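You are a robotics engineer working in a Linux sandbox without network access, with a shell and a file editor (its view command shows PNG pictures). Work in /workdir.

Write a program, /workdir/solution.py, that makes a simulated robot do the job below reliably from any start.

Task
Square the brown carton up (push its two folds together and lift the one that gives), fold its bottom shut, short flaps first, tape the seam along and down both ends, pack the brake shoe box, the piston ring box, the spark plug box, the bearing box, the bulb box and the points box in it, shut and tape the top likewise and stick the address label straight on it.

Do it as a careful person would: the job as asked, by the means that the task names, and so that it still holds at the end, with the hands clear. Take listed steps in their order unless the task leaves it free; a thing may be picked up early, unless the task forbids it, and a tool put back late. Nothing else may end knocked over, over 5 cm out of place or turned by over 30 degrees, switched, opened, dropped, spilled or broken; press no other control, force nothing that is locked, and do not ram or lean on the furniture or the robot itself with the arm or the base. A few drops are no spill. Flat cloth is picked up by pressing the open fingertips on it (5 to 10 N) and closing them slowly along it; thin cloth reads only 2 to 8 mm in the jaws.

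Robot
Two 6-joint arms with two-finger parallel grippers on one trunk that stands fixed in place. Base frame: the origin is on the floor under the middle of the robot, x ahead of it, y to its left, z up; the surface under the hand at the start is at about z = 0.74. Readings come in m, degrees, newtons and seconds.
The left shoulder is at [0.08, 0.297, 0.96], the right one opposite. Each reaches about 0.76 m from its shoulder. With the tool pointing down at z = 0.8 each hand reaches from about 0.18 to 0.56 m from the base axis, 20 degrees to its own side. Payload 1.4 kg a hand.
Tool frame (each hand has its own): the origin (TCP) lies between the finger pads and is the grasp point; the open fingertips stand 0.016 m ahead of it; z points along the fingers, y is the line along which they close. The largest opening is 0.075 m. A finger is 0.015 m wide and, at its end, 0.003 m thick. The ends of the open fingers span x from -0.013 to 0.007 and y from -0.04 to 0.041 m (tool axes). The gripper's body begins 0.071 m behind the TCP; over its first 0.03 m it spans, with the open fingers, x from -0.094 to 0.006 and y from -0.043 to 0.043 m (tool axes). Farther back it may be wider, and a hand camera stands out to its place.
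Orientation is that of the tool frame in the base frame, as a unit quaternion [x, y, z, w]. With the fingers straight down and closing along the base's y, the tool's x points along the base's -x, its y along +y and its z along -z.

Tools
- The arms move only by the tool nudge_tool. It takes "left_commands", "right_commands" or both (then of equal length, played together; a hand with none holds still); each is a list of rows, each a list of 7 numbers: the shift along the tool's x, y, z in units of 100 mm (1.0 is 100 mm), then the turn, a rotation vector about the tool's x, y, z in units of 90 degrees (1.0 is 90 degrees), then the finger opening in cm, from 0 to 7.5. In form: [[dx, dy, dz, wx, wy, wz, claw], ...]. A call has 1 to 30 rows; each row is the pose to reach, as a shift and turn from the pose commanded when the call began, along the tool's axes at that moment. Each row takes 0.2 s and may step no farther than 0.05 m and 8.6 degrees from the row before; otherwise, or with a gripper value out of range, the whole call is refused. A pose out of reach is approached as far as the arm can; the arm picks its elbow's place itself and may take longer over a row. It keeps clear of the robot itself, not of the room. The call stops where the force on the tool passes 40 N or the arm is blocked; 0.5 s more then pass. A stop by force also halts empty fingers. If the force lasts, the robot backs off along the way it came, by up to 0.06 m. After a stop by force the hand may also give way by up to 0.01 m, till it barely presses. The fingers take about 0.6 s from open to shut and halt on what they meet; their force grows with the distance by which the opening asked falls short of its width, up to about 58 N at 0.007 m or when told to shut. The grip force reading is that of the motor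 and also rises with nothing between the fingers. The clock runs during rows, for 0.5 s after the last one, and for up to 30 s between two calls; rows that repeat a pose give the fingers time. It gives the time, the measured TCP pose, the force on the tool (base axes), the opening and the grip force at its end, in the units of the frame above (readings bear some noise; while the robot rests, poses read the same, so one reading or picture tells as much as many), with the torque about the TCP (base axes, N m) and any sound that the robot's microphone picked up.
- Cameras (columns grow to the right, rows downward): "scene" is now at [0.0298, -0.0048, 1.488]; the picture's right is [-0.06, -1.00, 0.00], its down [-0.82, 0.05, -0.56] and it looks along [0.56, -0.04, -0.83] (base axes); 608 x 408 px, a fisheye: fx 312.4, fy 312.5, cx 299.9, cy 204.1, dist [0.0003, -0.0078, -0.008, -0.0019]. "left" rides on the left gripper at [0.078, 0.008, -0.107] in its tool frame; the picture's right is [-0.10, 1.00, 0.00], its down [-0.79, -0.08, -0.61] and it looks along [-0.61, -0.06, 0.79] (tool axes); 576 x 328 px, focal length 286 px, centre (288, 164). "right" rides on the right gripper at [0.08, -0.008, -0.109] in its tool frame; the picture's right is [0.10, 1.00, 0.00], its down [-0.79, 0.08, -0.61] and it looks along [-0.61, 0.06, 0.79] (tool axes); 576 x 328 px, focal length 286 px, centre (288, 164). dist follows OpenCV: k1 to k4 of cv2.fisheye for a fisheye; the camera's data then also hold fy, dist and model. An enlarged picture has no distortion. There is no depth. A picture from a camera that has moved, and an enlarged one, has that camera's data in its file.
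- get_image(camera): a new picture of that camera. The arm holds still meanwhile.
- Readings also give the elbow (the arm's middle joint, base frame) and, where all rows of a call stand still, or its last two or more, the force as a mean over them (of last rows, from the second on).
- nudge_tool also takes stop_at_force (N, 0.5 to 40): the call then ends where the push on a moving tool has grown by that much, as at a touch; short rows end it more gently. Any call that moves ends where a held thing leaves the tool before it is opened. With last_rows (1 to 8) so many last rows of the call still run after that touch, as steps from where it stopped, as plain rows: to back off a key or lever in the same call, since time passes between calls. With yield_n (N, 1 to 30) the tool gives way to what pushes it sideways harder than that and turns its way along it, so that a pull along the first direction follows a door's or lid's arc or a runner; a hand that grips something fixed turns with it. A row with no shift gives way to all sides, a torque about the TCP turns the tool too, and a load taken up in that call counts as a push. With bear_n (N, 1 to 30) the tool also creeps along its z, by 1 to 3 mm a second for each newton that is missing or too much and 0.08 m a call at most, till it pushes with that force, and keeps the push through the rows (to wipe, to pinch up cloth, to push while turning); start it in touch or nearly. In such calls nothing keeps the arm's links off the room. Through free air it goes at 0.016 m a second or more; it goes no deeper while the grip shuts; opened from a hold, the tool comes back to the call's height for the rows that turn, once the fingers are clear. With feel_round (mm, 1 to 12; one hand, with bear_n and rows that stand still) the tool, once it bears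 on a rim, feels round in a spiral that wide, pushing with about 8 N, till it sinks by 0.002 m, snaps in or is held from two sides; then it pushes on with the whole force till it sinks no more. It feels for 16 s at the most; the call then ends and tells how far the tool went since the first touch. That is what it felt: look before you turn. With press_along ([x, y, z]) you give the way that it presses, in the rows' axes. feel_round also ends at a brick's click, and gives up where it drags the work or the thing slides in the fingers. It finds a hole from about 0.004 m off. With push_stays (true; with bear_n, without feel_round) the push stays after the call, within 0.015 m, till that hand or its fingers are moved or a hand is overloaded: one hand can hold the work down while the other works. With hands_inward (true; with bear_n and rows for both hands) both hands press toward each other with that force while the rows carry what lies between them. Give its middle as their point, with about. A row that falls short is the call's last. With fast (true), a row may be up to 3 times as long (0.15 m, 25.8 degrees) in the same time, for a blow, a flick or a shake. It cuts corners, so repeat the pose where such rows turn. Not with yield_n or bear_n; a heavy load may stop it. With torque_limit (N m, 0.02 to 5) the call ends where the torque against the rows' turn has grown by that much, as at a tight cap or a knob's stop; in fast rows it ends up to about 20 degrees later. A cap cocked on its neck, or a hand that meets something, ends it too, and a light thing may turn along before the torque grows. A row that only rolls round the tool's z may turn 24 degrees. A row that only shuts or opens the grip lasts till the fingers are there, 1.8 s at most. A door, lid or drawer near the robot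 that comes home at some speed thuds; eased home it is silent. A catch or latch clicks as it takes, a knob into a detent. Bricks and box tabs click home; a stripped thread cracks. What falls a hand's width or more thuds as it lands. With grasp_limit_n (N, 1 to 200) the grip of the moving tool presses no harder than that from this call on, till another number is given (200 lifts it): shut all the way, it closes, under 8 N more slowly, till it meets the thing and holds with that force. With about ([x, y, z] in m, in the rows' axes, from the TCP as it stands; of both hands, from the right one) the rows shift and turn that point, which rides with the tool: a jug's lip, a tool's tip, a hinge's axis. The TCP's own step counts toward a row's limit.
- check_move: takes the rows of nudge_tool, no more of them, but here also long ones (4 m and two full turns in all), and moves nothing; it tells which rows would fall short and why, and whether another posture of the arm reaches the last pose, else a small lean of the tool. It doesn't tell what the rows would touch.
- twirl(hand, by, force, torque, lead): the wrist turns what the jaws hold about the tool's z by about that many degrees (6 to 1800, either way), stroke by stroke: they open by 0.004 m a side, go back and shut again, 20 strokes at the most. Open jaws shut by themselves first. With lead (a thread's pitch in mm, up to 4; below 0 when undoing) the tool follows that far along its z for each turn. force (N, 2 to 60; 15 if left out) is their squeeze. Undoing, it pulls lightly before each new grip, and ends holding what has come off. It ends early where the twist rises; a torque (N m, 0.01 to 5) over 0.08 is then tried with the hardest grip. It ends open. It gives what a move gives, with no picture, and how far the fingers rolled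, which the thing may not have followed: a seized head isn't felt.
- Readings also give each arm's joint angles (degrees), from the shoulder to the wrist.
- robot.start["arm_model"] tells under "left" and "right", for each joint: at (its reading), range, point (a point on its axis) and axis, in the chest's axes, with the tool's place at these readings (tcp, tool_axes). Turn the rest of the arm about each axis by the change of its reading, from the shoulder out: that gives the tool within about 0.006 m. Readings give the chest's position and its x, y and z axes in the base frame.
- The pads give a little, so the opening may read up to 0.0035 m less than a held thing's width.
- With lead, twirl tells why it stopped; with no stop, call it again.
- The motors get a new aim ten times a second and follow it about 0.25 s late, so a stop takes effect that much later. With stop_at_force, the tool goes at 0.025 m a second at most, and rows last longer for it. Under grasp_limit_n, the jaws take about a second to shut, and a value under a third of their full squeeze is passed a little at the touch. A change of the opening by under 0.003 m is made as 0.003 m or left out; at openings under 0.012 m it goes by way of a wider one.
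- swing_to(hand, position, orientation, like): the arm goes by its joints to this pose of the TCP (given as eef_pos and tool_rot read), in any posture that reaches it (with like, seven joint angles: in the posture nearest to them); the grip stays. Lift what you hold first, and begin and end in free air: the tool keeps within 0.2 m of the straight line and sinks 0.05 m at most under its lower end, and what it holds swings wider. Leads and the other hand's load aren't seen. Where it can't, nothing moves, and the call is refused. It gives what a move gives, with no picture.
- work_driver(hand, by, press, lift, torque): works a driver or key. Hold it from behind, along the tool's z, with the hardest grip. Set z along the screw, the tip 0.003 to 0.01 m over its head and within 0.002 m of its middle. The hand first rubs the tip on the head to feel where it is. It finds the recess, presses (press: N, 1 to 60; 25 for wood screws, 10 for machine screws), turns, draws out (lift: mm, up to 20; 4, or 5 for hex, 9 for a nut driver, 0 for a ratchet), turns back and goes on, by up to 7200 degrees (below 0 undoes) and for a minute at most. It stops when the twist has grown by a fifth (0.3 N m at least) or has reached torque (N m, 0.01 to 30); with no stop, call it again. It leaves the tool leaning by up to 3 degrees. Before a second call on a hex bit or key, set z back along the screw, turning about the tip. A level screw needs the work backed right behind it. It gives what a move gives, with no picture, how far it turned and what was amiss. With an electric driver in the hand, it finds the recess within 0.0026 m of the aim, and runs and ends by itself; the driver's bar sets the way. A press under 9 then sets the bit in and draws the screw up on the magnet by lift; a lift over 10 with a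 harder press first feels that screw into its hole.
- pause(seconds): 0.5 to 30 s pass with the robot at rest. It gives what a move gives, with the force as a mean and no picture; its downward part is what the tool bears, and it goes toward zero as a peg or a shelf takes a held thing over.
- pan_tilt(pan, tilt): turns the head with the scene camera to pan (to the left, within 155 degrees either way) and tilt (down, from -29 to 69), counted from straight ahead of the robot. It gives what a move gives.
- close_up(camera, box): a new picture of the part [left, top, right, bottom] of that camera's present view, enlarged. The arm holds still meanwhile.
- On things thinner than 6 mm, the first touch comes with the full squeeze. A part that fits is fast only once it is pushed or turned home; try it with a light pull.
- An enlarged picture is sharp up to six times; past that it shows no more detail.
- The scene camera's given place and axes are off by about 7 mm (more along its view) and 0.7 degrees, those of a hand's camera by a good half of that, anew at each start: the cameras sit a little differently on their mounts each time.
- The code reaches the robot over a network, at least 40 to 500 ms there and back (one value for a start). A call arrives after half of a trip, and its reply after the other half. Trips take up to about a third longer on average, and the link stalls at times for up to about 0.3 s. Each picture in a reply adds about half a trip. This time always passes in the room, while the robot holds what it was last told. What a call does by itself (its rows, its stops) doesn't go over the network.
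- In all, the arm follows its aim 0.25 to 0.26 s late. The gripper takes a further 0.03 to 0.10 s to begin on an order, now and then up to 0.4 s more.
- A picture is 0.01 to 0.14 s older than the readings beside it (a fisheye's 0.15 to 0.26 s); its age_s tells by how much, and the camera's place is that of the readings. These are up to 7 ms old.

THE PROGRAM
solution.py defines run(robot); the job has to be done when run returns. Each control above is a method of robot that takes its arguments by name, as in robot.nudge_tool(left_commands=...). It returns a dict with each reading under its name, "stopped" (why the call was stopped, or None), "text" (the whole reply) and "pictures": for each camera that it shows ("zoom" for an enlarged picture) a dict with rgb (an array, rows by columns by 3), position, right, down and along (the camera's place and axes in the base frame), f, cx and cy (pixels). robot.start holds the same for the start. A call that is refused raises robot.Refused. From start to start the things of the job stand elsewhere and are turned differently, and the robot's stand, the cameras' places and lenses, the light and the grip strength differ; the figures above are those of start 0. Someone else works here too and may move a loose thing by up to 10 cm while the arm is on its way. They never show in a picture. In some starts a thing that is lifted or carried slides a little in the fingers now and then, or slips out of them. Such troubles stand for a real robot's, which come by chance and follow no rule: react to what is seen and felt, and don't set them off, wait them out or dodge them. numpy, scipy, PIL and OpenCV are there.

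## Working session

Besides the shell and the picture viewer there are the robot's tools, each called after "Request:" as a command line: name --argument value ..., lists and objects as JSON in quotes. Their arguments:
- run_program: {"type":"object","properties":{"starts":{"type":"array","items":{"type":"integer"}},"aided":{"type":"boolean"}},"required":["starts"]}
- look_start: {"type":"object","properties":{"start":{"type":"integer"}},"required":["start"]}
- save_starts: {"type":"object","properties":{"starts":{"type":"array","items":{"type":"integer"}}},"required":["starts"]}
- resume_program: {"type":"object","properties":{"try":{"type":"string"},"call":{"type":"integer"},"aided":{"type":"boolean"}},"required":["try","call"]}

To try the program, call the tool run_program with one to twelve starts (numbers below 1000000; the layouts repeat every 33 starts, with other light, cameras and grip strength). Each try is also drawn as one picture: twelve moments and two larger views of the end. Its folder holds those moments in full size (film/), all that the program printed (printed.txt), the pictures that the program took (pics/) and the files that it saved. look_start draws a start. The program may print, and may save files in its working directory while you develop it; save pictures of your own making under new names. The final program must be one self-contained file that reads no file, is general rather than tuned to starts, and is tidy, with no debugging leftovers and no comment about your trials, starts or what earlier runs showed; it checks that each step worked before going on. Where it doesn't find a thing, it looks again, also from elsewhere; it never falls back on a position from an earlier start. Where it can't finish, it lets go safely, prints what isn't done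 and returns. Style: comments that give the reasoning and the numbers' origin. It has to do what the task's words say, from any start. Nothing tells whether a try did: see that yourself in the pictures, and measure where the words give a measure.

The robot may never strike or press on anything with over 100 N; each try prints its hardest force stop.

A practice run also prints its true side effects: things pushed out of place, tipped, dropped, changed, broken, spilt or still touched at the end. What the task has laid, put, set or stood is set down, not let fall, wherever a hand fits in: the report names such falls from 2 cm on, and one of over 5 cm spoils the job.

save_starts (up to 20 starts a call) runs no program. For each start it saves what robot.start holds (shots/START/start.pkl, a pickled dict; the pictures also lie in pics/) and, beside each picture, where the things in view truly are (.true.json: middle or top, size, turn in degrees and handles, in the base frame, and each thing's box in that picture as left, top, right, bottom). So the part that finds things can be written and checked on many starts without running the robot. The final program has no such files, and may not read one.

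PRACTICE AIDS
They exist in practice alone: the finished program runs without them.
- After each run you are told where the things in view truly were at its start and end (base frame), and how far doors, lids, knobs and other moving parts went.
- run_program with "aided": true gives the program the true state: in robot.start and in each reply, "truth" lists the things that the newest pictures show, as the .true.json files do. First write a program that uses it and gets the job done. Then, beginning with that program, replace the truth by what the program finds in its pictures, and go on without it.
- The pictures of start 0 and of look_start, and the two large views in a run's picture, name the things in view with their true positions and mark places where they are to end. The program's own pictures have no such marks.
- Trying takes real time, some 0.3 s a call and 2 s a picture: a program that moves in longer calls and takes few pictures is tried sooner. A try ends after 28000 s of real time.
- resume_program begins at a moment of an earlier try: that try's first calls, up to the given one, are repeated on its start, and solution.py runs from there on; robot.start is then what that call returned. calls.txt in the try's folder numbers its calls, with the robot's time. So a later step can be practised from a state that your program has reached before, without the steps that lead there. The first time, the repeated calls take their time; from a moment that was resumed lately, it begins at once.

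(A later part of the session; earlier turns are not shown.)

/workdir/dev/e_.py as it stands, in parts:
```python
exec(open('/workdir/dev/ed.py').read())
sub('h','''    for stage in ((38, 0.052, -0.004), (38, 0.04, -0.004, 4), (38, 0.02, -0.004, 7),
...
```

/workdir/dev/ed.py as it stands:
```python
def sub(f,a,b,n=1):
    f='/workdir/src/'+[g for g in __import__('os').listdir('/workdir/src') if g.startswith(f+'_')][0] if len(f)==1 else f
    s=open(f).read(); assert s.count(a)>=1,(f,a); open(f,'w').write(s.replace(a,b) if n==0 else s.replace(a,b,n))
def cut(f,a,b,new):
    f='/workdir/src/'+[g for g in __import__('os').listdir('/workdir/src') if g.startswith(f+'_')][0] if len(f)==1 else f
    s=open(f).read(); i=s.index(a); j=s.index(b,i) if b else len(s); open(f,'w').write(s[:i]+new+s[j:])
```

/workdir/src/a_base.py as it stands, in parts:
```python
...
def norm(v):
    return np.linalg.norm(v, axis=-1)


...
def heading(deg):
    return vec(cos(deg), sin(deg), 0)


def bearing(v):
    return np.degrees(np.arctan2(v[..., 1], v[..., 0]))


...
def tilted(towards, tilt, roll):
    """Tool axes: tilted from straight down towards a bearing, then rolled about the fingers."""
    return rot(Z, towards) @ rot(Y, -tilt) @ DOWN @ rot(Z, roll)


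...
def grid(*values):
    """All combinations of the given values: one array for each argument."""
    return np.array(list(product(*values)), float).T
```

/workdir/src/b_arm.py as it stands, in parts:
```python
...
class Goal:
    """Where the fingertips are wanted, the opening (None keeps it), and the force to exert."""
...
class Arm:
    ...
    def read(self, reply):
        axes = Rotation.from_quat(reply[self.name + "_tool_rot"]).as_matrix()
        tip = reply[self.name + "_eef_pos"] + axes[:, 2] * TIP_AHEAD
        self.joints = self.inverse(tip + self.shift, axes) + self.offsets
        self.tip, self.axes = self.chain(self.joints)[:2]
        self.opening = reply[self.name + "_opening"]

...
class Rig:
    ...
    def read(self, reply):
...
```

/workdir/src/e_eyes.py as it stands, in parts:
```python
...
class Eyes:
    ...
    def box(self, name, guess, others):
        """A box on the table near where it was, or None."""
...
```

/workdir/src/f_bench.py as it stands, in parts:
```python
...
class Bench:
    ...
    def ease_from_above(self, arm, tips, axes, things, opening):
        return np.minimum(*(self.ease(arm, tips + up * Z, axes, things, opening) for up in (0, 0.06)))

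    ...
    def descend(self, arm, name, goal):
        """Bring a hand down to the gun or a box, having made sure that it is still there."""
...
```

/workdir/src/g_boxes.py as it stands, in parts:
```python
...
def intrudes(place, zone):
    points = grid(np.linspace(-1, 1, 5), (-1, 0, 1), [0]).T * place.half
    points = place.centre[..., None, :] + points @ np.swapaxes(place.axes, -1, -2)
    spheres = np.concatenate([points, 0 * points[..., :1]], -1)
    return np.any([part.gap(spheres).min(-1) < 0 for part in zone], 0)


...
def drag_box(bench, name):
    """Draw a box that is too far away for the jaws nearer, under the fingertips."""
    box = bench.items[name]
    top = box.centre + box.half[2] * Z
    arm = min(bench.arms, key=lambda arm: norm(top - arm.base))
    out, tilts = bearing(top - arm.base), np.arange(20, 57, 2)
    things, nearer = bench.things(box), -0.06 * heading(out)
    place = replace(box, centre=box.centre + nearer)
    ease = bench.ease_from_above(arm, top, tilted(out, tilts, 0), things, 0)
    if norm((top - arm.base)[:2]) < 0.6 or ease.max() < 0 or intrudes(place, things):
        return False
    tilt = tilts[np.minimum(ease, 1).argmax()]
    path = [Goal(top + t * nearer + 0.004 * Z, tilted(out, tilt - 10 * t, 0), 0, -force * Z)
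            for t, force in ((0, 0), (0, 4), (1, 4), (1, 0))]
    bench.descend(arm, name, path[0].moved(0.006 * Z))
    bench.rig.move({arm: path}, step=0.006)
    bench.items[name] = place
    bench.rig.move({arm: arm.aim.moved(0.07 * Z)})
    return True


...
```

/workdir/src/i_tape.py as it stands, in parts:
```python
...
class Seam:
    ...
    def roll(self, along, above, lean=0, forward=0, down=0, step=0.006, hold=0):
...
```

```bash
cd /workdir/dev; cat > s_.py <<'E'
exec(open('/workdir/dev/ed.py').read())
cut('g','''    out, tilts = bearing(top - arm.base)''','''    bench.descend(arm, name, path[0].moved''','''    out, (tilt, roll) = bearing(top - arm.base), grid(range(20, 73, 2), range(0, 61, 15))
    things, nearer = bench.things(box), -0.06 * heading(out)
    place = replace(box, centre=box.centre + nearer)
    ease = bench.ease_from_above(arm, top, tilted(out, tilt, roll), things, 0)
    if norm((top - arm.base)[:2]) < 0.6 or ease.max() < 0.5 or intrudes(place, things):
        return False
    best = np.argmin(np.where(ease < 0.5, np.inf, tilt + roll))  # the fingers' backs are slippery
    path = [Goal(top + t * nearer + 0.004 * Z, tilted(out, tilt[best] - 10 * t, roll[best]), 0,
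                 -force * Z) for t, force in ((0, 0), (0, 4), (1, 4), (1, 0))]
''')
E
python s_.py; grep -a "PRINT\|> pack_box\|===== 9" ../runs/122_start54/log.txt | awk '{$2=""; print}' | cut -c1-70 | paste - - | head -12; TR=1 python mk.py +1 128_start83:9@511
```

```text
434  ===== 9 packing the boxes real 765	436  > pack_box bulb box
456  > pack_box points box	477  > pack_box spark plug box
498  > pack_box brake shoe box	542  PRINT the hand does not get down to the brake shoe box; trying ag
579  PRINT the brake shoe box is not in the hand; trying again	627  PRINT the hand does not get down to the brake shoe box; trying ag
658  > pack_box brake shoe box	698  PRINT the bearing box is not in the hand; trying again
734  PRINT the bearing box is not in the hand; trying again	759  PRINT the bearing box is not in the hand; trying again
797  PRINT the bearing box is not in the hand; trying again	848  PRINT the bearing box is not in the hand; trying again
854  ===== 9 packing the boxes real 1215	901  PRINT the hand does not get down to the bearing box; trying again
937  PRINT the bearing box is not in the hand; trying again	998  > pack_box bearing box
1023  > pack_box piston ring box	1305  PRINT Done.
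128_start83 resume at call 511
```

Request:
resume_program --try "128_start83" --call 511 --aided true

```text
start 83: the program ran to its end; ended at 999 s after 61 calls; force stops 1, the hardest at 40 N; side effects: points box was let fall 3 cm into its place; picture: runs/130_start83/film.png
truly, at the start (base frame, m): brake shoe box middle [0.647, 0.413, 0.758], turned 80.0 degrees; brown carton inside top [0.483, 0.105, 0.818], turned -90.0 degrees; piston ring box middle [0.58, 0.277, 0.749], turned -112.0 degrees; spark plug box middle [0.748, 0.395, 0.753], turned 109.0 degrees; bearing box middle [0.477, 0.321, 0.751], turned 9.0 degrees; bulb box middle [0.397, 0.301, 0.759], turned -64.0 degrees; points box middle [0.398, 0.459, 0.752], turned -26.0 degrees; address label middle [0.643, -0.375, 0.815], turned -90.0 degrees; brown carton back bottom flap middle [0.439, -0.045, 0.751], turned to 0.0 degrees (shut 90.0, open 0.0); brown carton right bottom flap middle [0.443, -0.08, 0.744], turned to -0.0 degrees (shut 90.0, open 0.0); brown carton front bottom flap middle [0.439, 0.105, 0.742], turned to 0.0 degrees (shut 90.0, open 0.0); brown carton left bottom flap middle [0.443, 0.14, 0.748], turned to 0.0 degrees (shut 90.0, open 0.0); brown carton back wall middle [0.528, -0.045, 0.751], turned to 178.0 degrees (shut 90.0, open 0.0); brown carton left wall middle [0.528, 0.14, 0.748], turned to 2.0 degrees (shut 90.0, open 0.0); brown carton left top flap middle [0.613, 0.14, 0.748], turned to 0.0 degrees (shut 90.0, open 0.0); brown carton back top flap middle [0.617, -0.045, 0.751], turned to 0.0 degrees (shut 90.0, open 0.0)
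truly, at the end (base frame, m): brown carton middle [0.51, 0.086, 0.792], turned -90.0 degrees; brake shoe box middle [0.424, 0.051, 0.765], turned 2.0 degrees; piston ring box middle [0.46, 0.527, 0.749], turned -61.0 degrees; spark plug box middle [0.791, 0.436, 0.753], turned 104.0 degrees; bearing box middle [0.416, 0.382, 0.751], turned 90.0 degrees; address label middle [0.643, -0.375, 0.815], turned -90.0 degrees; brown carton left top flap middle [0.434, 0.195, 0.877], turned to 0.0 degrees (shut 90.0, open 0.0); brown carton right top flap middle [0.433, -0.029, 0.877], turned to -0.0 degrees (shut 90.0, open 0.0); red tape gun middle [0.406, -0.228, 0.769], turned -55.0 degrees; brown carton left wall middle [0.434, 0.195, 0.792], turned to 87.4 degrees (shut 90.0, open 0.0); brown carton front top flap middle [0.51, 0.086, 0.881], turned to 0.6 degrees (shut 90.0, open 0.0); label feeder middle [0.669, -0.375, 0.777], turned -90.0 degrees; brown carton back top flap middle [0.357, 0.08, 0.881], turned to 0.8 degrees (shut 90.0, open 0.0)
truly, parts that move: brown carton back bottom flap turns from 90 (shut) to 0 (open) degrees: 0 at the start, 0 to 0 on the way, 0 at the end; brown carton right bottom flap turns from 90 (shut) to 0 (open) degrees: -0 at the start, -0 to -0 on the way, -0 at the end; brown carton front bottom flap turns from 90 (shut) to 0 (open) degrees: 0 at the start, 0 to 90.2 on the way, 90.2 at the end; brown carton left bottom flap turns from 90 (shut) to 0 (open) degrees: 0 at the start, 0 to 89.9 on the way, 89.9 at the end; brown carton back wall turns from 90 (shut) to 0 (open) degrees: 178 at the start, 178 to 178 on the way, 178 at the end; brown carton left wall turns from 90 (shut) to 0 (open) degrees: 2 at the start, 2 to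 87.4 on the way, 87.4 at the end; brown carton left top flap turns from 90 (shut) to 0 (open) degrees: 0 at the start, 0 to 0 on the way, 0 at the end; brown carton back top flap turns from 90 (shut) to 0 (open) degrees: 0 at the start, 0 to 0.8 on the way, 0.8 at the end
Stopped: stopped in row 8 (left hand): the force on the tool passed its limit at 40 N (the readings are from after the stop); the commanded pose is now the measured one. Not done: packing the boxes, folding the short top flaps, folding the long top flaps, taping the top, sticking on the label, putting the tape gun back
calls 572 t 999.0 real 67
```

```bash
cd /workdir; C=120 dev/m 130_start83 556 572 | cut -c1-120 | head -24; echo; C=100 dev/m 122_start54 680 698 | cut -c1-100
```

```text
556 spark plug box [.786 .435 .753] y-76 err [-5. -1. 0.] -0
556 > carry_box spark plug box
556 > carry_box spark plug box
556 > turn_box spark plug box
558 spark plug box [.786 .435 .753] y-76 err [-5. -1. 0.] -0
559 l [.788 .44 .831] e[2 5 15] 
560 l [.786 .435 .818] e[1 0 2] 
561 l [.785 .435 .812] e[-1 0 -4] 
562 l [.785 .434 .812] e[-1 -1 -4] 
563 l [.787 .435 .819] e[1 0 3] 
564 l [.785 .434 .775] e[-1 -1 -1] 
565 ! stopped in row 8 (left hand): the force on the tool passed its limit at 40 N 
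565 l [.768 .434 .752] e[0 0 0] 
565 PRINT Stopped: stopped in row 8 (left hand): the force on the tool passed its limit at 40 N 
566 l [.768 .434 .752] e[0 0 0] r [.498 -.299 1.148] e[0 0 0] 
567 l [.746 .431 .768] e[-4 0 -15] 
572 END real 67

681 bearing box [.69 .425 .751] y112 err [-8. -3. 0.] 0
682 l [.687 .425 .804] e[2 1 13] 
683 l [.686 .424 .794] e[0 1 3] 
684 l [.685 .424 .791] e[-1 0 0] 
685 l [.696 .426 .769] e[10 3 18] r3 
686 l [0.7 .427 .767] e[14 3 16] r5 
687 l [.697 .427 .766] e[11 3 15] r7 
688 l [.683 .424 .781] e[-3 1 -10] 
689 l [.682 .427 .781] e[-1 -4 -10] 
690 l [.681 .43 .785] e[-2 -1 -6] 
691 l [.681 .43 .79] e[-2 0 -1] 
692 l [.686 .431 0.8] e[3 1 9] 
693 l [.685 .431 .794] e[2 1 3] 
694 l [.688 .432 .767] e[5 2 16] 
695 l [.684 .432 .756] e[1 1 5] 
696 l [.683 .431 .753] e[0 1 2] 
697 l [.683 .432 .751] e[0 2 0] 
698 l [.687 .425 .753] e[4 -5 2] 
698 PRINT the bearing box is not in the hand; trying again
```

```bash
cd /workdir; wc -l src/*; cat src/g_boxes.py
```

```text
   133 src/a_base.py
   400 src/b_arm.py
   138 src/c_view.py
   179 src/d_things.py
   342 src/e_eyes.py
   323 src/f_bench.py
   344 src/g_boxes.py
   514 src/h_carton.py
   271 src/i_tape.py
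   125 src/j_label.py
    32 src/k_run.py
  2801 total
# ------------------------------------------------------------------------------------------ boxes

@dataclass
class Berth:
    """A box's place in the carton and how it is held for it.

    The hand fits into the carton only upright and in its near half, and its camera stops it 4 cm
    above the floor. So a box is taken by its near end with the fingers tilted forwards: with the
    hand upright again, its far end reaches down to the floor.
    """

    along: float  # where along the carton
    lean: float  # of the hand towards the nearer end wall, to keep its body off it
    floor: float  # the height of what it is put on, above the carton's floor
    tilt: float  # of the fingers when they take it
    height: float  # of the fingertips above its underside
    inset: float  # of the fingertips from its near end


# The low boxes go to the ends and the stack to the middle, which leaves the short flaps room to be
# bent in past level.
BERTHS = {
    "spark plug box": Berth(-0.077, -18, 0, 20, 0.013, 0.022),
    "points box": Berth(0.075, 18, 0, 20, 0.011, 0.018),
    "brake shoe box": Berth(-0.032, 0, 0, 10, 0.019, 0.026),
    "bulb box": Berth(0.026, 0, 0, 10, 0.021, 0.02),
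    "bearing box": Berth(0, 0, 0.038, 0, 0.009, 0.02),
    "piston ring box": Berth(0, 0, 0.06, 0, 0.007, 0.02),
}
BOX_GRIP = 20  # N: holds the heaviest box by its end, and dents none


@dataclass
class Grasp:
    """A way to take a box across its y, or with arrays for fields, many ways."""

    box: Block
    tilt: float  # of the fingers, towards the box's x
    inset: float
    height: float
    lean: float = 0.0  # the jaws may be out of level and askew; shutting, they bring the box round
    skew: float = 0.0

    @property
    def jaws(self):
        return min(WIDE, 2 * self.box.half[1] + 0.024)

    def pose(self):
        box, inset, height = self.box, np.array(self.inset)[..., None], np.array(self.height)[..., None]
        return (box.centre + (inset - box.half[0]) * box.axes[..., 0] + (height - box.half[2]) * Z,
                box.axes @ rot(Z, self.skew) @ rot(X, self.lean) @ rot(Y, -self.tilt) @ DOWN)

    def ease(self, bench, arm, things):
        return bench.ease_from_above(arm, *self.pose(), things, self.jaws)

    def pick(self, index):
        return replace(self, **{key: value[index] for key, value in vars(self).items()
                                if isinstance(value, np.ndarray)})


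def facings(box):
    """The box with its x along each way from which the jaws can span it."""
    turns = [Block(box.centre, box.axes @ rot(Z, 90 * k), box.half[[k % 2, 1 - k % 2, 2]])
             for k in range(4)]
    return [turn for turn in turns if 2 * turn.half[1] < WIDE - 0.015]


def packing_grasp(bench, name, box, things):
    """The left hand's grasp for putting a box in its berth, or None if it lies awkwardly."""
    berth, found = BERTHS[name], [(0.6, None)]
    tilts = np.arange(-5.0, min(berth.tilt + 21, 31), 5)
    for facing in facings(box):
        if facing.half[0] >= facing.half[1] and facing.axes[0, 0] > -0.3:
            grasps = Grasp(facing, tilts, berth.inset, berth.height)
            ease = grasps.ease(bench, bench.left, things)
            merit = np.minimum(ease, 1.1) - 0.01 * abs(tilts - berth.tilt) * (ease > 0.9)
            found.append((merit.max(), grasps.pick(merit.argmax())))
    return max(found, key=lambda f: f[0])[1]


def carrying_grasps(bench, box, things):
    """The plainest grasp for each arm, facing and tilt, the best first."""
    found = []
    for arm, facing in product(bench.arms, facings(box)):
        half = facing.half
        # Tilted beyond 50 degrees for reach, the hand has to stay high, or its camera would touch.
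        tilt, depth = np.c_[grid(range(-10, 51, 4), half[2:]),
                            grid(range(52, 59, 2), {half[2], 0.009, 0.0065})]
        k, inset, lean, skew = grid(range(len(tilt)), (0.009, 0.014, 0.022, min(half[0], 0.04)),
                                    (-16, -7, 0, 7, 16), (-20, -10, 0, 10, 20))
        tilt, depth = tilt[k.astype(int)], depth[k.astype(int)]
        grasps = Grasp(facing, tilt, inset, 0, lean, skew)
        rise = grasps.jaws / 2 * abs(sin(lean))
        grasps.height = np.maximum(0.005 + 0.007 * abs(sin(tilt)) + rise, 2 * half[2] - depth)
        # How far below the box's top, and beyond its near end, the worse placed finger is.
        depth = 2 * half[2] - grasps.height - rise
        overlap = inset - half[1] * abs(sin(skew) / cos(skew))
        ease = grasps.ease(bench, arm, things)
        usable = (ease > 0.3) & (depth > 0.006) & (overlap > 0.008)
        merit = (np.minimum(ease, 1.2) - 0.006 * abs(tilt) - 0.02 * abs(lean) - 0.02 * abs(skew)
                 + np.minimum(overlap / half[0], 0.7) + np.minimum(depth / 0.01, 1)
                 - 0.2 * (half[0] < half[1]))
        for low in range(-10, 59, 12):
            if (group := np.flatnonzero(usable & (tilt >= low) & (tilt < low + 12))).size:
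                best = group[merit[group].argmax()]
                found.append((merit[best], arm, grasps.pick(best)))
    return sorted(found, key=lambda f: -f[0])


def take_box(bench, arm, name, grasp):
    rig, box, goal = bench.rig, grasp.box, Goal(*grasp.pose(), grasp.jaws)
    bench.descend(arm, name, goal)
    if grasp.inset < 0.015:  # so little of it between the pads may not bear it: draw it nearer first
        rig.grip([arm], BOX_GRIP)
        goal, start, along = arm.aim, arm.tip, box.axes[:, 0]
        rig.move({arm: goal.moved(-0.017 * along)}, step=0.005, hold=1)
        box = replace(box, centre=box.centre + along * ((arm.tip - start) @ along))
        rig.release([arm], grasp.jaws)
        rig.move({arm: replace(goal, jaws=None)}, step=0.005, hold=1)
    axes = (rot(Y, -grasp.tilt) @ DOWN).T
    centre = axes @ ((box.centre - arm.tip) @ box.axes * (1, 0, 1))  # the jaws centre it
    bench.lift(arm, Load(name, Block(centre, axes, box.half), box, 2 * box.half[1]), BOX_GRIP)


def free_places(bench, box, things, spacing):
    """A stack of places at which a box and the fingers beside it keep a spacing from all else."""
    edge, cell = bench.eyes.edge, 0.005
    xs, ys = np.arange(edge - 0.1, 0.85, cell), np.arange(-0.25, 0.8, cell)
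    cells = grid(xs, ys, [TABLE + 0.004], [0]).T.reshape(len(xs), len(ys), 4)
    room = np.min([thing.gap(cells) for thing in things] + [cells[..., 0] - edge + spacing], 0)
    x, y, yaw = grid(np.arange(edge + 0.04, 0.68, 0.015), np.arange(-0.1, 0.64, 0.015),
                     range(-105, 106, 15))
    centres, axes = np.c_[x, y, x * 0 + TABLE + box.half[2]], rot(Z, yaw)
    footprint = grid(np.linspace(-1, 1, 7), np.linspace(-1, 1, 5), [0]) * (box.half + 0.014 * Y)[:, None]
    covered = (centres[..., None] + axes @ footprint)[:, :2] - vec(xs[0], ys[0])[:, None]
    free = room[tuple(np.rint(covered / cell).astype(int).swapaxes(0, 1))].min(1) > spacing
    return Block(centres[free], axes[free], box.half)


def awkwardness(bench, place, zone):
    """How bad a place, or each of a stack, is for a box that the left hand is to pack: in metres
    from the best one, which is straight ahead of the left arm with the box pointing at it."""
    askew = bearing(place.axes[..., 0]) - bearing(place.centre - bench.left.base)
    askew = wrap(askew + 90 * (place.half[0] < place.half[1]), 90 if np.ptp(place.half[:2]) == 0 else 180)
    return (norm(place.centre[..., :2] - (0.42, 0.38)) + 0.001 * abs(askew)
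            + 0.5 * intrudes(place, zone))


def intrudes(place, zone):
    points = grid(np.linspace(-1, 1, 5), (-1, 0, 1), [0]).T * place.half
    points = place.centre[..., None, :] + points @ np.swapaxes(place.axes, -1, -2)
    spheres = np.concatenate([points, 0 * points[..., :1]], -1)
    return np.any([part.gap(spheres).min(-1) < 0 for part in zone], 0)


def carry_box(bench, name, zone, spacing):
    """Carry a box out of the zone to where it can be taken for packing, or else part of the way.
    False if no arm can make it lie better than it does."""
    box = bench.items[name]
    things = bench.things(box)
    later = bench.things(box, bench.carton) + packing_place(bench).blocks()

    def cost(place):
        return awkwardness(bench, place, zone) + 0.3 * (not packing_grasp(bench, name, place, later))

    bar, plan = cost(box) - 0.04, None
    grasps = carrying_grasps(bench, box, things)
    for merit, arm, grasp in grasps[:8]:
        handicap = 0.3 * (grasps[0][0] - merit)
        places = free_places(bench, grasp.box, things, spacing)
        rough = awkwardness(bench, places, zone) + handicap
        reached = slack(arm.inverse(*replace(grasp, box=places, lean=0, skew=0).pose())) > 8
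        reached &= (norm(places.centre - box.centre) > 0.02) | (
            abs(wrap(bearing(places.axes[..., 0]) - yaw_of(grasp.box))) > 14)  # worth the while
        order = [k for k in np.argsort(rough) if reached[k] and rough[k] < bar][:900]
        places = Block(places.centre[order], places.axes[order], places.half)
        ease = replace(grasp, box=places, lean=0, skew=0).ease(bench, arm, things)
        for k in np.flatnonzero(ease > min(0.7, grasp.height / 0.02))[:40]:
            place = Block(places.centre[k], places.axes[k], places.half)
            if rough[order[k]] < bar and (full := cost(place) + handicap) < bar:
                bar, plan = full, (arm, grasp, place)
    if plan:
        arm, grasp, place = plan
        take_box(bench, arm, name, grasp)
        bench.put_down(arm, place)
        if place.half[0] < place.half[1]:
            bench.items[name] = lying(place.centre, yaw_of(place) + 90, box.half)
    return bool(plan)


def turn_box(bench, name):
    """Push one end of a far box that lies crosswise, so that its other end swings towards the arm.
    Pushed at an end, a bar turns about the point 0.21 of its length past its middle."""
    box = bench.items[name]
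    things, half = bench.things(box), box.half
    tilt, roll = grid(range(10, 71, 5), range(-90, 91, 30))
    found = [(0.5, None, None)]
    for arm in bench.arms:
        out = bearing(box.centre - arm.base)
        askew = wrap(out - yaw_of(box), 180)
        if abs(askew) < 30 or half[0] < 0.03 or norm((box.centre - arm.base)[:2]) < 0.48:
            continue
        sense, pivot = np.sign(askew), box.centre - 0.42 * half[0] * heading(out - askew)
        yaws = out - np.linspace(askew, 15 * sense, 6)
        stages = [lying(pivot + 0.42 * half[0] * heading(yaw), yaw, half) for yaw in yaws]
        tips = [stage.centre + stage.axes @ vec(half[0] - 0.01, -sense * (half[1] + gap), 0.013 - half[2])
                for stage, gap in zip(stages[:1] + stages + stages[-1:], (0.02, *[0.002] * 6, 0.015))]
        axes = tilted(out, tilt, roll)
        ease = np.minimum(bench.ease_from_above(arm, tips[0], axes, things + [box], 0),
                          bench.ease_from_above(arm, tips[-2], axes, things, 0))
        merit = np.minimum(ease, 1.2) - 0.003 * tilt - 0.001 * abs(roll)
        if min(part.gap(stages[-1].points()).min() for part in bench.fixtures) > 0:
            found.append((merit.max(), arm, [Goal(tip, axes[merit.argmax()], 0) for tip in tips], stages))
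    _, arm, path, *stages = max(found, key=lambda f: f[0])
    if arm:
        bench.descend(arm, name, path[0])
        bench.rig.move({arm: path[1:]}, step=0.006)
        bench.items[name] = stages[0][-1]
        bench.rig.move({arm: path[-1].moved(0.07 * Z)})
    return bool(arm)


def drag_box(bench, name):
    """Draw a box that is too far away for the jaws nearer, under the fingertips."""
    box = bench.items[name]
    top = box.centre + box.half[2] * Z
    arm = min(bench.arms, key=lambda arm: norm(top - arm.base))
    out, (tilt, roll) = bearing(top - arm.base), grid(range(20, 73, 2), range(0, 61, 15))
    things, nearer = bench.things(box), -0.06 * heading(out)
    place = replace(box, centre=box.centre + nearer)
    ease = bench.ease_from_above(arm, top, tilted(out, tilt, roll), things, 0)
    if norm((top - arm.base)[:2]) < 0.6 or ease.max() < 0.5 or intrudes(place, things):
        return False
    best = np.argmin(np.where(ease < 0.5, np.inf, tilt + roll))  # the fingers' backs are slippery
    path = [Goal(top + t * nearer + 0.004 * Z, tilted(out, tilt[best] - 10 * t, roll[best]), 0,
                 -force * Z) for t, force in ((0, 0), (0, 4), (1, 4), (1, 0))]
    bench.descend(arm, name, path[0].moved(0.006 * Z))
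    bench.rig.move({arm: path}, step=0.006)
    bench.items[name] = place
    bench.rig.move({arm: arm.aim.moved(0.07 * Z)})
    return True


def shift_box(bench, name, zone, depth=2):
    """Make one move towards a better place for a box; False if there is none. If the hands can't
    get at it, first move one of those that lie before it."""
    box = bench.see(name)
    if (any(carry_box(bench, name, zone, spacing) for spacing in (0.019, 0.01))
            or turn_box(bench, name) or drag_box(bench, name)):
        bench.rest()
        return bool(bench.see(name))
    out = bearing(box.centre - bench.left.base)
    lane = lying(box.centre - 0.07 * heading(out), out, vec(0.15, 0.085, 0.05))
    others = sorted((other for other in bench.boxes()
                     if depth and other != name and intrudes(bench.items[other], [lane])),
                    key=lambda other: norm(bench.items[other].centre - lane.centre))
    return any(shift_box(bench, other, zone + [lane], depth - 1) for other in others)


def packing_place(bench):
    """Where the carton stands for packing: near and a little to the left, for the left hand."""
    return Carton(vec(max(0.39, bench.eyes.edge + 0.075), max(0.08, bench.spot[1]), 0), 0, inverted=False)


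def squaring_place(bench):
    """Where the flat carton is squared: the right hand needs room between it and the gun."""
    return Tube(vec(bench.spot[0] + 0.025, max(0.02, beside_gun(bench) + 0.34), 0), 0, 0)


def make_room(bench):
    """Clear the boxes from where the carton will be squared and turned, and from behind there."""
    x, y = squaring_place(bench).centre[:2]
    left = packing_place(bench).centre[1] + 0.11
    zone = [lying((0.5, left - 0.4), 0, vec(0.4, 0.4, 0.05)),
            lying((x - 0.01, max(y + 0.19, left + 0.04) - 0.4), 0, vec(0.16, 0.4, 0.05)),
            lying((x + 0.045, y + 0.15), 0, vec(0.06, 0.1, 0.05))]  # the left hand lies low here
    # Boxes are put down 5 mm clear of the zone, so that one put a little short may stay.
    wider = [replace(part, half=part.half + 0.005) for part in zone]
    moves = dict.fromkeys(BOXES, 3)  # at worst the carton will push a box aside
    while amiss := [name for name in BOXES if moves[name] and intrudes(bench.items[name], zone)]:
        name = min(amiss, key=lambda name: norm(bench.items[name].centre - bench.left.base))
        moves[name] = moves[name] - 1 if bench.attempt(shift_box, name, wider) else 0


def pack_box(bench, name, grasp):
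    rig, arm, berth, carton = bench.rig, bench.left, BERTHS[name], bench.carton
    take_box(bench, arm, name, grasp)
    held = arm.load.thing
    axes = carton.axes @ rot(X, berth.lean) @ rot(Y, 3) @ DOWN
    # The box ends 10 mm from the near wall, and the hand's body as far from the far one.
    hangs = -(held.corners() @ axes[2]).min()
    height = max(TABLE + 2 * CARD + berth.floor + hangs, 0.785 + 0.0003 * abs(berth.lean))
    inside = Goal(carton.at(-0.038, berth.along, 0) * FLAT + height * Z, axes)
    clear = carton.top + FLAP + 0.015 + hangs

    def at(z):
        return inside.moved(axes[:, 2] * (z - height) / axes[2, 2])

    bench.approach({arm: at(clear)})
    bench.check_hold(arm)
    for z in np.linspace(clear, height, 4)[1:]:
        rig.move({arm: at(z)}, step=0.012, turn=4, hold=1)
        arm.correct([X, Y] if z < height + 0.01 else np.eye(3))
    bench.let_go(arm, arm.load.width + 0.007)
    rig.move({arm: at(clear)}, step=0.015)
    bench.rest(arm)


def pack_next(bench):
    """Pack a box that lies handy, or else make one lie so. The stack comes last."""
    slide(bench, packing_place(bench))
    lowest = min(BERTHS[name].floor for name in bench.boxes())
    names = sorted((name for name in bench.boxes() if BERTHS[name].floor == lowest),
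                   key=lambda name: norm(bench.items[name].centre - bench.left.base))

    def grasp(name):
        return packing_grasp(bench, name, bench.items[name], bench.things(bench.items[name]))

    name = next(filter(grasp, names), names[0])
    carton = bench.carton.blocks()[0]  # the carton hides what lies close behind it
    zone = [Block(carton.centre + 0.08 * X, carton.axes, carton.half + (0.1, 0.045, 0))]
    try:
        bench.see(name)
    except Trouble as trouble:
        print(f"{trouble}; moving the carton aside")
    else:
        if grasp(name):
            return pack_box(bench, name, grasp(name))
        if any(shift_box(bench, other, zone) for other in names):
            return
    # The box may be hidden by the carton, or lie too close to it for the hand.
    slide(bench, replace(bench.carton, centre=bench.spot - 0.02 * Y, yaw=-70))
    if not shift_box(bench, name, zone):
        raise Trouble(f"the {name} can't be got at")


def pack(bench):
    for _ in range(4 * len(BOXES)):
        if not bench.boxes():
            return
        bench.attempt(pack_next)
    raise Trouble("the boxes don't come to hand")
```

```bash
cd /workdir; cat src/f_bench.py; cat src/k_run.py
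```

```text
# ------------------------------------------------------------------------------------------ bench

# High and to the sides, where the arms hide nothing on the table.
REST = {"left": vec(-15, 0, 80, 45, 90, 0), "right": vec(0, 0, 80, 45, 90, 0)}
# Whatever lies about on the table unnoticed stays below this layer.
CLUTTER = Block(vec(0.6, 0, TABLE), np.eye(3), vec(0.42, 1, 0.035))


class Bench:
    """The robot at the table, and what it knows of the things on it."""

    def __init__(self, robot):
        self.rig = Rig(robot)
        self.left, self.right = self.arms = self.rig.arms
        self.eyes = Eyes(self.rig)
        self.fixtures = [wall_at(-0.385)]  # until the wall is seen: just beyond the right shoulder
        self.items = {}  # the gun and the boxes by name, while they lie on the table
        self.carton = self.label = self.feeder = None
        self.spot = self.gun_home = None

    def loose(self, *without):
        return [thing for thing in (self.carton, self.feeder, *self.items.values())
                if thing and not any(thing is other for other in without)]

    def things(self, *without):
        return self.fixtures + [block for thing in self.loose(*without) for block in thing.blocks()]

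    def boxes(self):
        return [name for name in BOXES if name in self.items]

    def go(self, goals):
        self.rig.travel(goals, self.things() + [CLUTTER])

    def rest(self, *arms):
        self.go({arm: Goal(*arm.chain(REST[arm.name])[:2]) for arm in arms or self.arms})

    def ease(self, arm, tips, axes, things, opening):
        """How easy poses are to take: 1 with 8 degrees left in each joint and 6 mm of room."""
        q = arm.inverse(tips, axes)
        ease = slack(q) / 8
        if (ok := ease > 0).any():
            ease[ok] = np.minimum(ease[ok], self.rig.clearance(arm, q[ok], things, opening) / 0.006)
        return ease

    def ease_from_above(self, arm, tips, axes, things, opening):
        return np.minimum(*(self.ease(arm, tips + up * Z, axes, things, opening) for up in (0, 0.06)))

    def glance_at_carton(self, *guesses):
        others = [part for thing in self.items.values() for part in thing.parts()]
        return self.eyes.carton(guesses or [self.carton], others)

    def see_carton(self, *guesses):
        self.carton = self.eyes.seek("the carton", self.glance_at_carton, *guesses)
        return self.carton

    def glance(self, name):
        """The gun or a box near where it was, or None."""
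        thing = self.items.get(name)
        if name == GUN:
            return self.eyes.gun(thing.origin)
        return thing and self.eyes.box(name, thing, self.loose(thing))

    def see(self, name):
        def find():
            others = self.loose(self.items.get(name))
            return self.glance(name) or name != GUN and self.eyes.boxes([name], others).get(name)

        self.items[name] = self.eyes.seek("the " + name, find)
        return self.items[name]

    def approach(self, goals):
        """Bring the hands next to the carton, and make sure that it is still there."""
        before = self.carton
        self.go(goals)
        self.rig.settle(*goals)
        seen = self.glance_at_carton()
        if not seen or shifted(before, seen):  # or else the hands hide it
            self.rest(*goals)
            if shifted(before, self.see_carton()):
                raise Trouble("the carton has moved")
            self.carton = before
            self.go(goals)
            self.rig.settle(*goals)

    def descend(self, arm, name, goal):
        """Bring a hand down to the gun or a box, having made sure that it is still there."""
        rig, before = self.rig, self.items[name]
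        period = 360 if name == GUN else 90
        self.go({arm: goal.moved(0.07 * Z)})
        seen = self.glance(name)
        if not seen or shifted(before, seen, 0.009, 10, period):  # or else the hand hides it
            self.rest(arm)
            if shifted(before, self.see(name), 0.004, 5, period):
                raise Trouble(f"the {name} has moved")
            self.go({arm: goal.moved(0.07 * Z)})
        # If the hand does not get down, a finger stands on the thing; so it tries to either side.
        for aside in (0, 0.007, -0.007, 0.013, -0.013):
            there = goal.moved(aside * goal.axes[:, 1])
            rig.move({arm: there.moved(0.04 * Z)}, step=0.015)
            rig.settle(arm)
            for _ in range(3):
                rig.move({arm: there}, step=0.008, hold=1)
                if arm.correct() < 0.002:
                    break
            if arm.tip[2] < there.tip[2] + 0.006:
                return
            arm.trim = np.zeros(3)
            rig.move({arm: there.moved(0.04 * Z)}, step=0.015)
        raise Trouble(f"the hand does not get down to the {name}")

    def lift(self, arm, load, force):
        """Shut the jaws on a thing and lift it."""
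        jaws = arm.aim.jaws
        self.rig.grip([arm], force)
        arm.load = load
        if not arm.holds():
            self.let_go(arm, jaws)
            raise Trouble(f"the {load.name} is not in the hand")
        del self.items[load.name]
        self.rig.move({arm: arm.aim.moved(0.075 * Z)}, step=0.012)
        self.check_hold(arm)

    def lost(self, arm):
        """Whether the gun or box has left the hand. The search for it starts where it lay."""
        if arm.load and arm.load.source and not arm.holds():
            self.items[arm.load.name], arm.load = arm.load.source, None
            return True
        return False

    def check_hold(self, arm):
        name = arm.load.name
        if self.lost(arm):
            raise Trouble(f"the {name} has slipped out of the hand")

    def let_go(self, arm, opening):
        if norm(arm.tip - arm.aim.tip) > 0.015:  # an arm that is held up would spring ahead
            arm.trim = np.zeros(3)
            self.rig.move({arm: Goal(arm.tip, arm.axes)}, hold=2)
        self.rig.release([arm], opening)
        arm.load = None

    def put_down(self, arm, place):
        rig, load, goal = self.rig, arm.load, arm.holding(place)
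        self.go({arm: goal.moved(0.07 * Z)})
        self.check_hold(arm)
        rig.move({arm: goal.moved(0.025 * Z)}, step=0.015)
        rig.settle(arm)
        rig.move({arm: goal.moved(0.002 * Z)}, step=0.006, hold=1)
        arm.load = replace(load, weight=0)  # the hand sinks until the table bears the thing
        rig.move({arm: goal.moved(-0.002 * Z)}, hold=1)
        self.let_go(arm, min(WIDE, load.width + 0.026))
        self.items[load.name] = place
        rig.move({arm: arm.aim.moved(0.08 * Z)})

    def back_off(self):
        """Stop pushing, draw the hands away, put back what they hold, and go to rest."""
        rig = self.rig
        for arm in self.arms:
            arm.trim = np.zeros(3)
        with suppress(Trouble):
            rig.move({arm: Goal(arm.tip, arm.axes) for arm in self.arms}, hold=2)
        for arm in self.arms:
            self.lost(arm)
            if not arm.load and arm.opening > arm.aim.jaws + 0.002:  # it has hold of the carton
                self.let_go(arm, arm.opening + 0.025)
        for arm, _ in product(self.arms, range(6)):
            if rig.clearance(arm, arm.joints, self.things()) < 0.015:
                with suppress(Trouble):
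                    rig.move({arm: arm.aim.moved(0.02 * (Z - arm.axes[:, 2]))}, step=0.01)
        for arm in self.arms:
            if not arm.load:
                with suppress(Trouble):  # it may get through once the other one is out of its way
                    self.rest(arm)
        for arm in self.arms:
            if arm.load and arm.load.source:
                self.carton = self.glance_at_carton() or self.carton
                self.put_down(arm, arm.load.source)
        self.rest()
        if rig.adrift:
            for arm in self.arms:
                rig.anchor(arm)
        rig.adrift = False

    def attempt(self, action, *args, tries=5):
        """Do action(bench, *args); after trouble, back off and begin it anew."""
        troubled = False
        for left in reversed(range(tries)):
            try:
                if troubled:
                    self.back_off()
                return action(self, *args)
            except (Trouble, self.rig.robot.Refused) as trouble:
                if not left:
                    raise Trouble(trouble) from trouble
                print(f"{trouble}; trying again")
                troubled = True


def survey(bench):
    """Find everything. Where to look first follows from the table's near edge and its right end."""
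    eyes = bench.eyes
    eyes.seek("the carton", eyes.balance)
    eyes.seek("the instruction card", eyes.room)
    corner = vec(eyes.edge, eyes.wall, 0)
    bench.see_carton(bench.carton or Tube(corner + vec(0.15, 0.58, 0), 0, 0))
    bench.label = eyes.seek("the label", eyes.label, corner + vec(0.33, 0.1, 0), LABEL_HEIGHT, 0.5)
    bench.feeder = feeder_of(bench.label)
    bench.items = eyes.boxes(BOXES, [bench.carton])
    bench.items[GUN] = eyes.seek("the tape gun", eyes.gun, corner + vec(0.22, 0.22, Gun.HEIGHT))
    for name in BOXES.keys() - bench.items.keys():
        bench.see(name)
    bench.fixtures = [wall_at(eyes.wall), eyes.card, *eyes.clutter(bench.loose())]
    # Both arms work best at x = 0.41 straight ahead; the carton has to stay on the table as it
    # is turned there, and clear of the gun.
    bench.spot = vec(max(0.41, eyes.edge + 0.105), max(0.03, beside_gun(bench) + 0.16), 0)


def beside_gun(bench):
    return max(block.corners()[:, 1].max() for block in bench.items[GUN].blocks())


def touch_table(bench, arm, axes):
    """Set the shut fingertips on a free part of the table; False if there is none in reach."""
    tips = grid(np.arange(max(bench.eyes.edge + 0.03, 0.3), 0.66, 0.02),
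                np.arange(-0.42, 0.43, 0.02), [TABLE + 0.04]).T
    # Judged 4 cm higher, things and all, so that the table itself does not count. Until now the
    # hand's place is in doubt by 1.5 cm.
    things = [Block(thing.centre + 0.04 * Z, thing.axes, thing.half + 0.008) for thing in bench.things()]
    ease = np.minimum(bench.ease(arm, tips, axes, things, 0) / 4,
                      slack(arm.inverse(tips - 0.06 * Z, axes)) / 15)
    best = np.argmax(np.minimum(ease, 1) - 0.5 * norm(tips[:, :2] - (0.42, 0.1 * arm.side)))
    if ease[best] < 0.7:
        return False
    bench.go({arm: Goal(tips[best] + 0.02 * Z, axes, 0)})
    # The last 26 mm are left to a push, of 5 to 10 N. Aimed straight down instead, fingertips that
    # stick to the table would wedge with up to 40 N.
    low = Goal(tips[best] - 0.032 * Z, axes, 0)
    give = arm.command(low).tip[2] - arm.command(replace(low, push=-Z)).tip[2]
    bench.rig.move({arm: low.moved(0.012 * Z)}, step=0.012)
    bench.rig.move({arm: [replace(low, push=-force * Z) for force in
                          np.linspace(0, 0.026 / max(give, 0.0025), 6)]}, step=0.005, hold=2)
    return True


def hold_out(bench, arm, near):
    """Hold the shut fingers nearly upright near a place, in plain sight against the bare table or
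    the carton; False if that can't be done."""
    camera = bench.eyes.head["position"]
    x, y, tilt, roll = grid(*[np.arange(-0.09, 0.1, 0.03)] * 2, (0, 12, 24), range(-90, 91, 20))
    tips = near + np.c_[x, y, 0 * x]
    axes = tilted(-110 * arm.side, tilt, roll - 110 * arm.side)
    behind = np.c_[lerp(camera, tips, (camera[2] - TABLE) / (camera[2] - near[2])), 0 * x + 0.05]
    bare = np.min([thing.gap(behind) for thing in bench.things(bench.carton)], 0) > 0
    good = (bare & (behind[:, 0] > bench.eyes.edge + 0.05)
            & (bench.eyes.exposure(arm, arm.inverse(tips, axes)) > 0.04)
            & (bench.ease(arm, tips, axes, bench.things(), 0) > 2.5))
    if good.any():
        best = np.argmax(good - np.hypot(x, y) - 0.003 * tilt - 0.0002 * abs(roll))
        bench.go({arm: Goal(tips[best], axes[best], 0)})
    return good.any()


def calibrate(bench):
    """Bring the head camera and both arms into agreement with each other and with the table.

    Each hand shows its fingertips to the camera in several postures, and touches the table in
    some. Least squares then gives the camera's mounting error and each arm's joint offsets.
    """
    rig, eyes = bench.rig, bench.eyes
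    sights, touches = [], []

    def show(arm):
        if seen := eyes.fingertip(arm):
            sights.append((arm, arm.joints, *seen))

    for arm in bench.arms:
        side = arm.side
        for towards, tilt, roll in ((-20, 10, 0), (-90, 48, -60), (-10, 36, 0)):
            if touch_table(bench, arm, tilted(towards * side, tilt, roll * side)):
                touches.append((arm, arm.joints))
                show(arm)
                rig.move({arm: arm.aim.moved(0.08 * Z)})
        for aside in (0.3, 0.06):
            if hold_out(bench, arm, vec(0.39, aside * side, 0.86)):
                show(arm)
        for along, height, tilt, roll in ((0.1, 0.84, 50, -130), (-0.04, 0.86, 55, -40),
                                          (0.06, 0.98, 55, -100)):
            # On the line from the camera to the carton, the fingers stand out against it.
            behind = bench.carton.at(-0.03, along * side - 0.075, TABLE)
            tip = lerp(behind, eyes.head["position"],
                       (height - TABLE) / (eyes.head["position"][2] - TABLE))
            bench.go({arm: Goal(tip, tilted(-80 * side, tilt, roll * side), 0)})
            show(arm)
        bench.rest(arm)

    def misfit(x):
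        """In standard deviations: 1 mm for a measurement, and for the unknowns what the robot's
        description leads one to expect. Only the first wrist joint is off by whole degrees."""
        eyes.mount = x[:6] * vec(0.005, 0.005, 0.007, 0.45, 0.45, 0.45)
        for arm, p in zip(bench.arms, x[6:].reshape(2, 8)):
            arm.calibrate(np.r_[p[:5] * vec(0.4, 0.4, 0.4, 3, 1), 0], p[5:] * 0.002)
        errors = []
        for arm, q, view, pixel in sights:
            view.remount(eyes.mount)
            tip = arm.chain(q)[0]
            errors += list((view.project(tip) - pixel) / view.scale(tip))
        for arm, q in touches:
            tip, axes, _, _ = arm.chain(q)
            errors.append(tip[2] + (FINGERS @ axes[2]).min() - TABLE)
        return np.r_[np.array(errors) / 0.001, x]

    if min(sum(sight[0] is arm for sight in sights) for arm in bench.arms) < 3:
        raise Trouble("the fingertips were not seen often enough")
    misfit(least_squares(misfit, np.zeros(22), loss="soft_l1", f_scale=2).x)


def get_ready(bench):
    bench.rest()
    survey(bench)
    calibrate(bench)
    survey(bench)


# -------------------------------------------------------------------------------------------- job

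STEPS = (
    ("looking over the table", get_ready),
    ("making room", make_room),
    ("squaring the carton", square),
    ("standing it on its top", stand_on_top),
    ("folding the short bottom flaps", fold_short_flaps),
    ("folding the long bottom flaps", fold_long_flaps),
    ("taping the bottom", tape),
    ("laying the carton down", lay_down),
    ("standing it upright", stand_upright),
    ("packing the boxes", pack),
    ("folding the short top flaps", fold_short_flaps),
    ("folding the long top flaps", fold_long_flaps),
    ("taping the top", tape),
    ("sticking on the label", stick_label),
    ("putting the tape gun back", return_gun),
)


def run(robot):
    bench = Bench(robot)
    for number, (_, step) in enumerate(STEPS):
        try:
            bench.attempt(step)
        except Trouble as trouble:
            print(f"Stopped: {trouble}. Not done:", ", ".join(what for what, _ in STEPS[number:]))
            with suppress(Trouble, robot.Refused):
                bench.back_off()
            return
    print("Done.")
```

```bash
cd /workdir/dev; cat rep.py; cat s_.py; ls /workdir/runs | tail -5; grep -n "^BOXES" -A8 ../src/*.py
```

```text
"""replay of recorded vision calls"""
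exec(open('/workdir/dev/base.py').read())
def thaw(o):
    if isinstance(o, tuple) and o[0] == '@': return globals()[o[1]](**thaw(o[2]))
    if isinstance(o, dict): return {k: thaw(v) for k, v in o.items()}
    if isinstance(o, list): return [thaw(v) for v in o]
    return o
def records(run):
    d=glob.glob(f'/workdir/runs/{run}*')[0]; f=open(d+'/eyes.pkl','rb'); out=[]
    while True:
        try: r=pickle.load(f)
        except EOFError: return out
        r['dir']=d; r['state']=thaw(r['state']); r['args']=thaw(r['args']); r['result']=thaw(r['result']); out.append(r)
@lru_cache
def sums(d): return {int(cv2.imread(f).sum()):f for f in glob.glob(d+'/pics/*zoom*.png')}
def pic(r,n): return loadpic(sums(r['dir'])[n] if n>1e5 else sorted(glob.glob(r['dir']+'/pics/*zoom*.png'))[-1])
def viewof(r,k=-1,shrink=2):
    n,h=r['views'][k]; e=r['state']['eyes']; v=View(pic(r,n),e['mount'],e['cast'],shrink); v.hidden=np.unpackbits(h)[:v.hidden.size].reshape(v.shape)>0; return v
def bench_of(r):
    class Rb:
        class Refused(Exception): pass
        start=dict(text='',**{h+k:v for h,y in(('left',.25),('right',-.25)) for k,v in (('_eef_pos',vec(.3,y,.95)),('_tool_rot',[0,1,0,0]),('_opening',.075))})
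    b=Bench(Rb); st=r['state']
    for k,o in dict(bench=b,eyes=b.eyes,left=b.left,right=b.right).items(): vars(o).update(st[k])
    return b
exec(open('/workdir/dev/ed.py').read())
cut('g','''    out, tilts = bearing(top - arm.base)''','''    bench.descend(arm, name, path[0].moved''','''    out, (tilt, roll) = bearing(top - arm.base), grid(range(20, 73, 2), range(0, 61, 15))
    things, nearer = bench.things(box), -0.06 * heading(out)
    place = replace(box, centre=box.centre + nearer)
    ease = bench.ease_from_above(arm, top, tilted(out, tilt, roll), things, 0)
    if norm((top - arm.base)[:2]) < 0.6 or ease.max() < 0.5 or intrudes(place, things):
        return False
    best = np.argmin(np.where(ease < 0.5, np.inf, tilt + roll))  # the fingers' backs are slippery
    path = [Goal(top + t * nearer + 0.004 * Z, tilted(out, tilt[best] - 10 * t, roll[best]), 0,
                 -force * Z) for t, force in ((0, 0), (0, 4), (1, 4), (1, 0))]
''')
128_start84
128_start85
128_start86
129_start83
130_start83
../src/d_things.py:11:BOXES = {  # colour; length, width and height
../src/d_things.py-12-    "brake shoe box": ("blue", vec(0.11, 0.052, 0.036)),
../src/d_things.py-13-    "bulb box": ("grey", vec(0.07, 0.04, 0.038)),
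../src/d_things.py-14-    "spark plug box": ("yellow", vec(0.09, 0.026, 0.026)),
../src/d_things.py-15-    "points box": ("orange", vec(0.055, 0.038, 0.024)),
../src/d_things.py-16-    "bearing box": ("green", vec(0.054, 0.054, 0.022)),
../src/d_things.py-17-    "piston ring box": ("red", vec(0.056, 0.056, 0.018)),
../src/d_things.py-18-}
../src/d_things.py-19-GUN, LABEL = "tape gun", "label"
```

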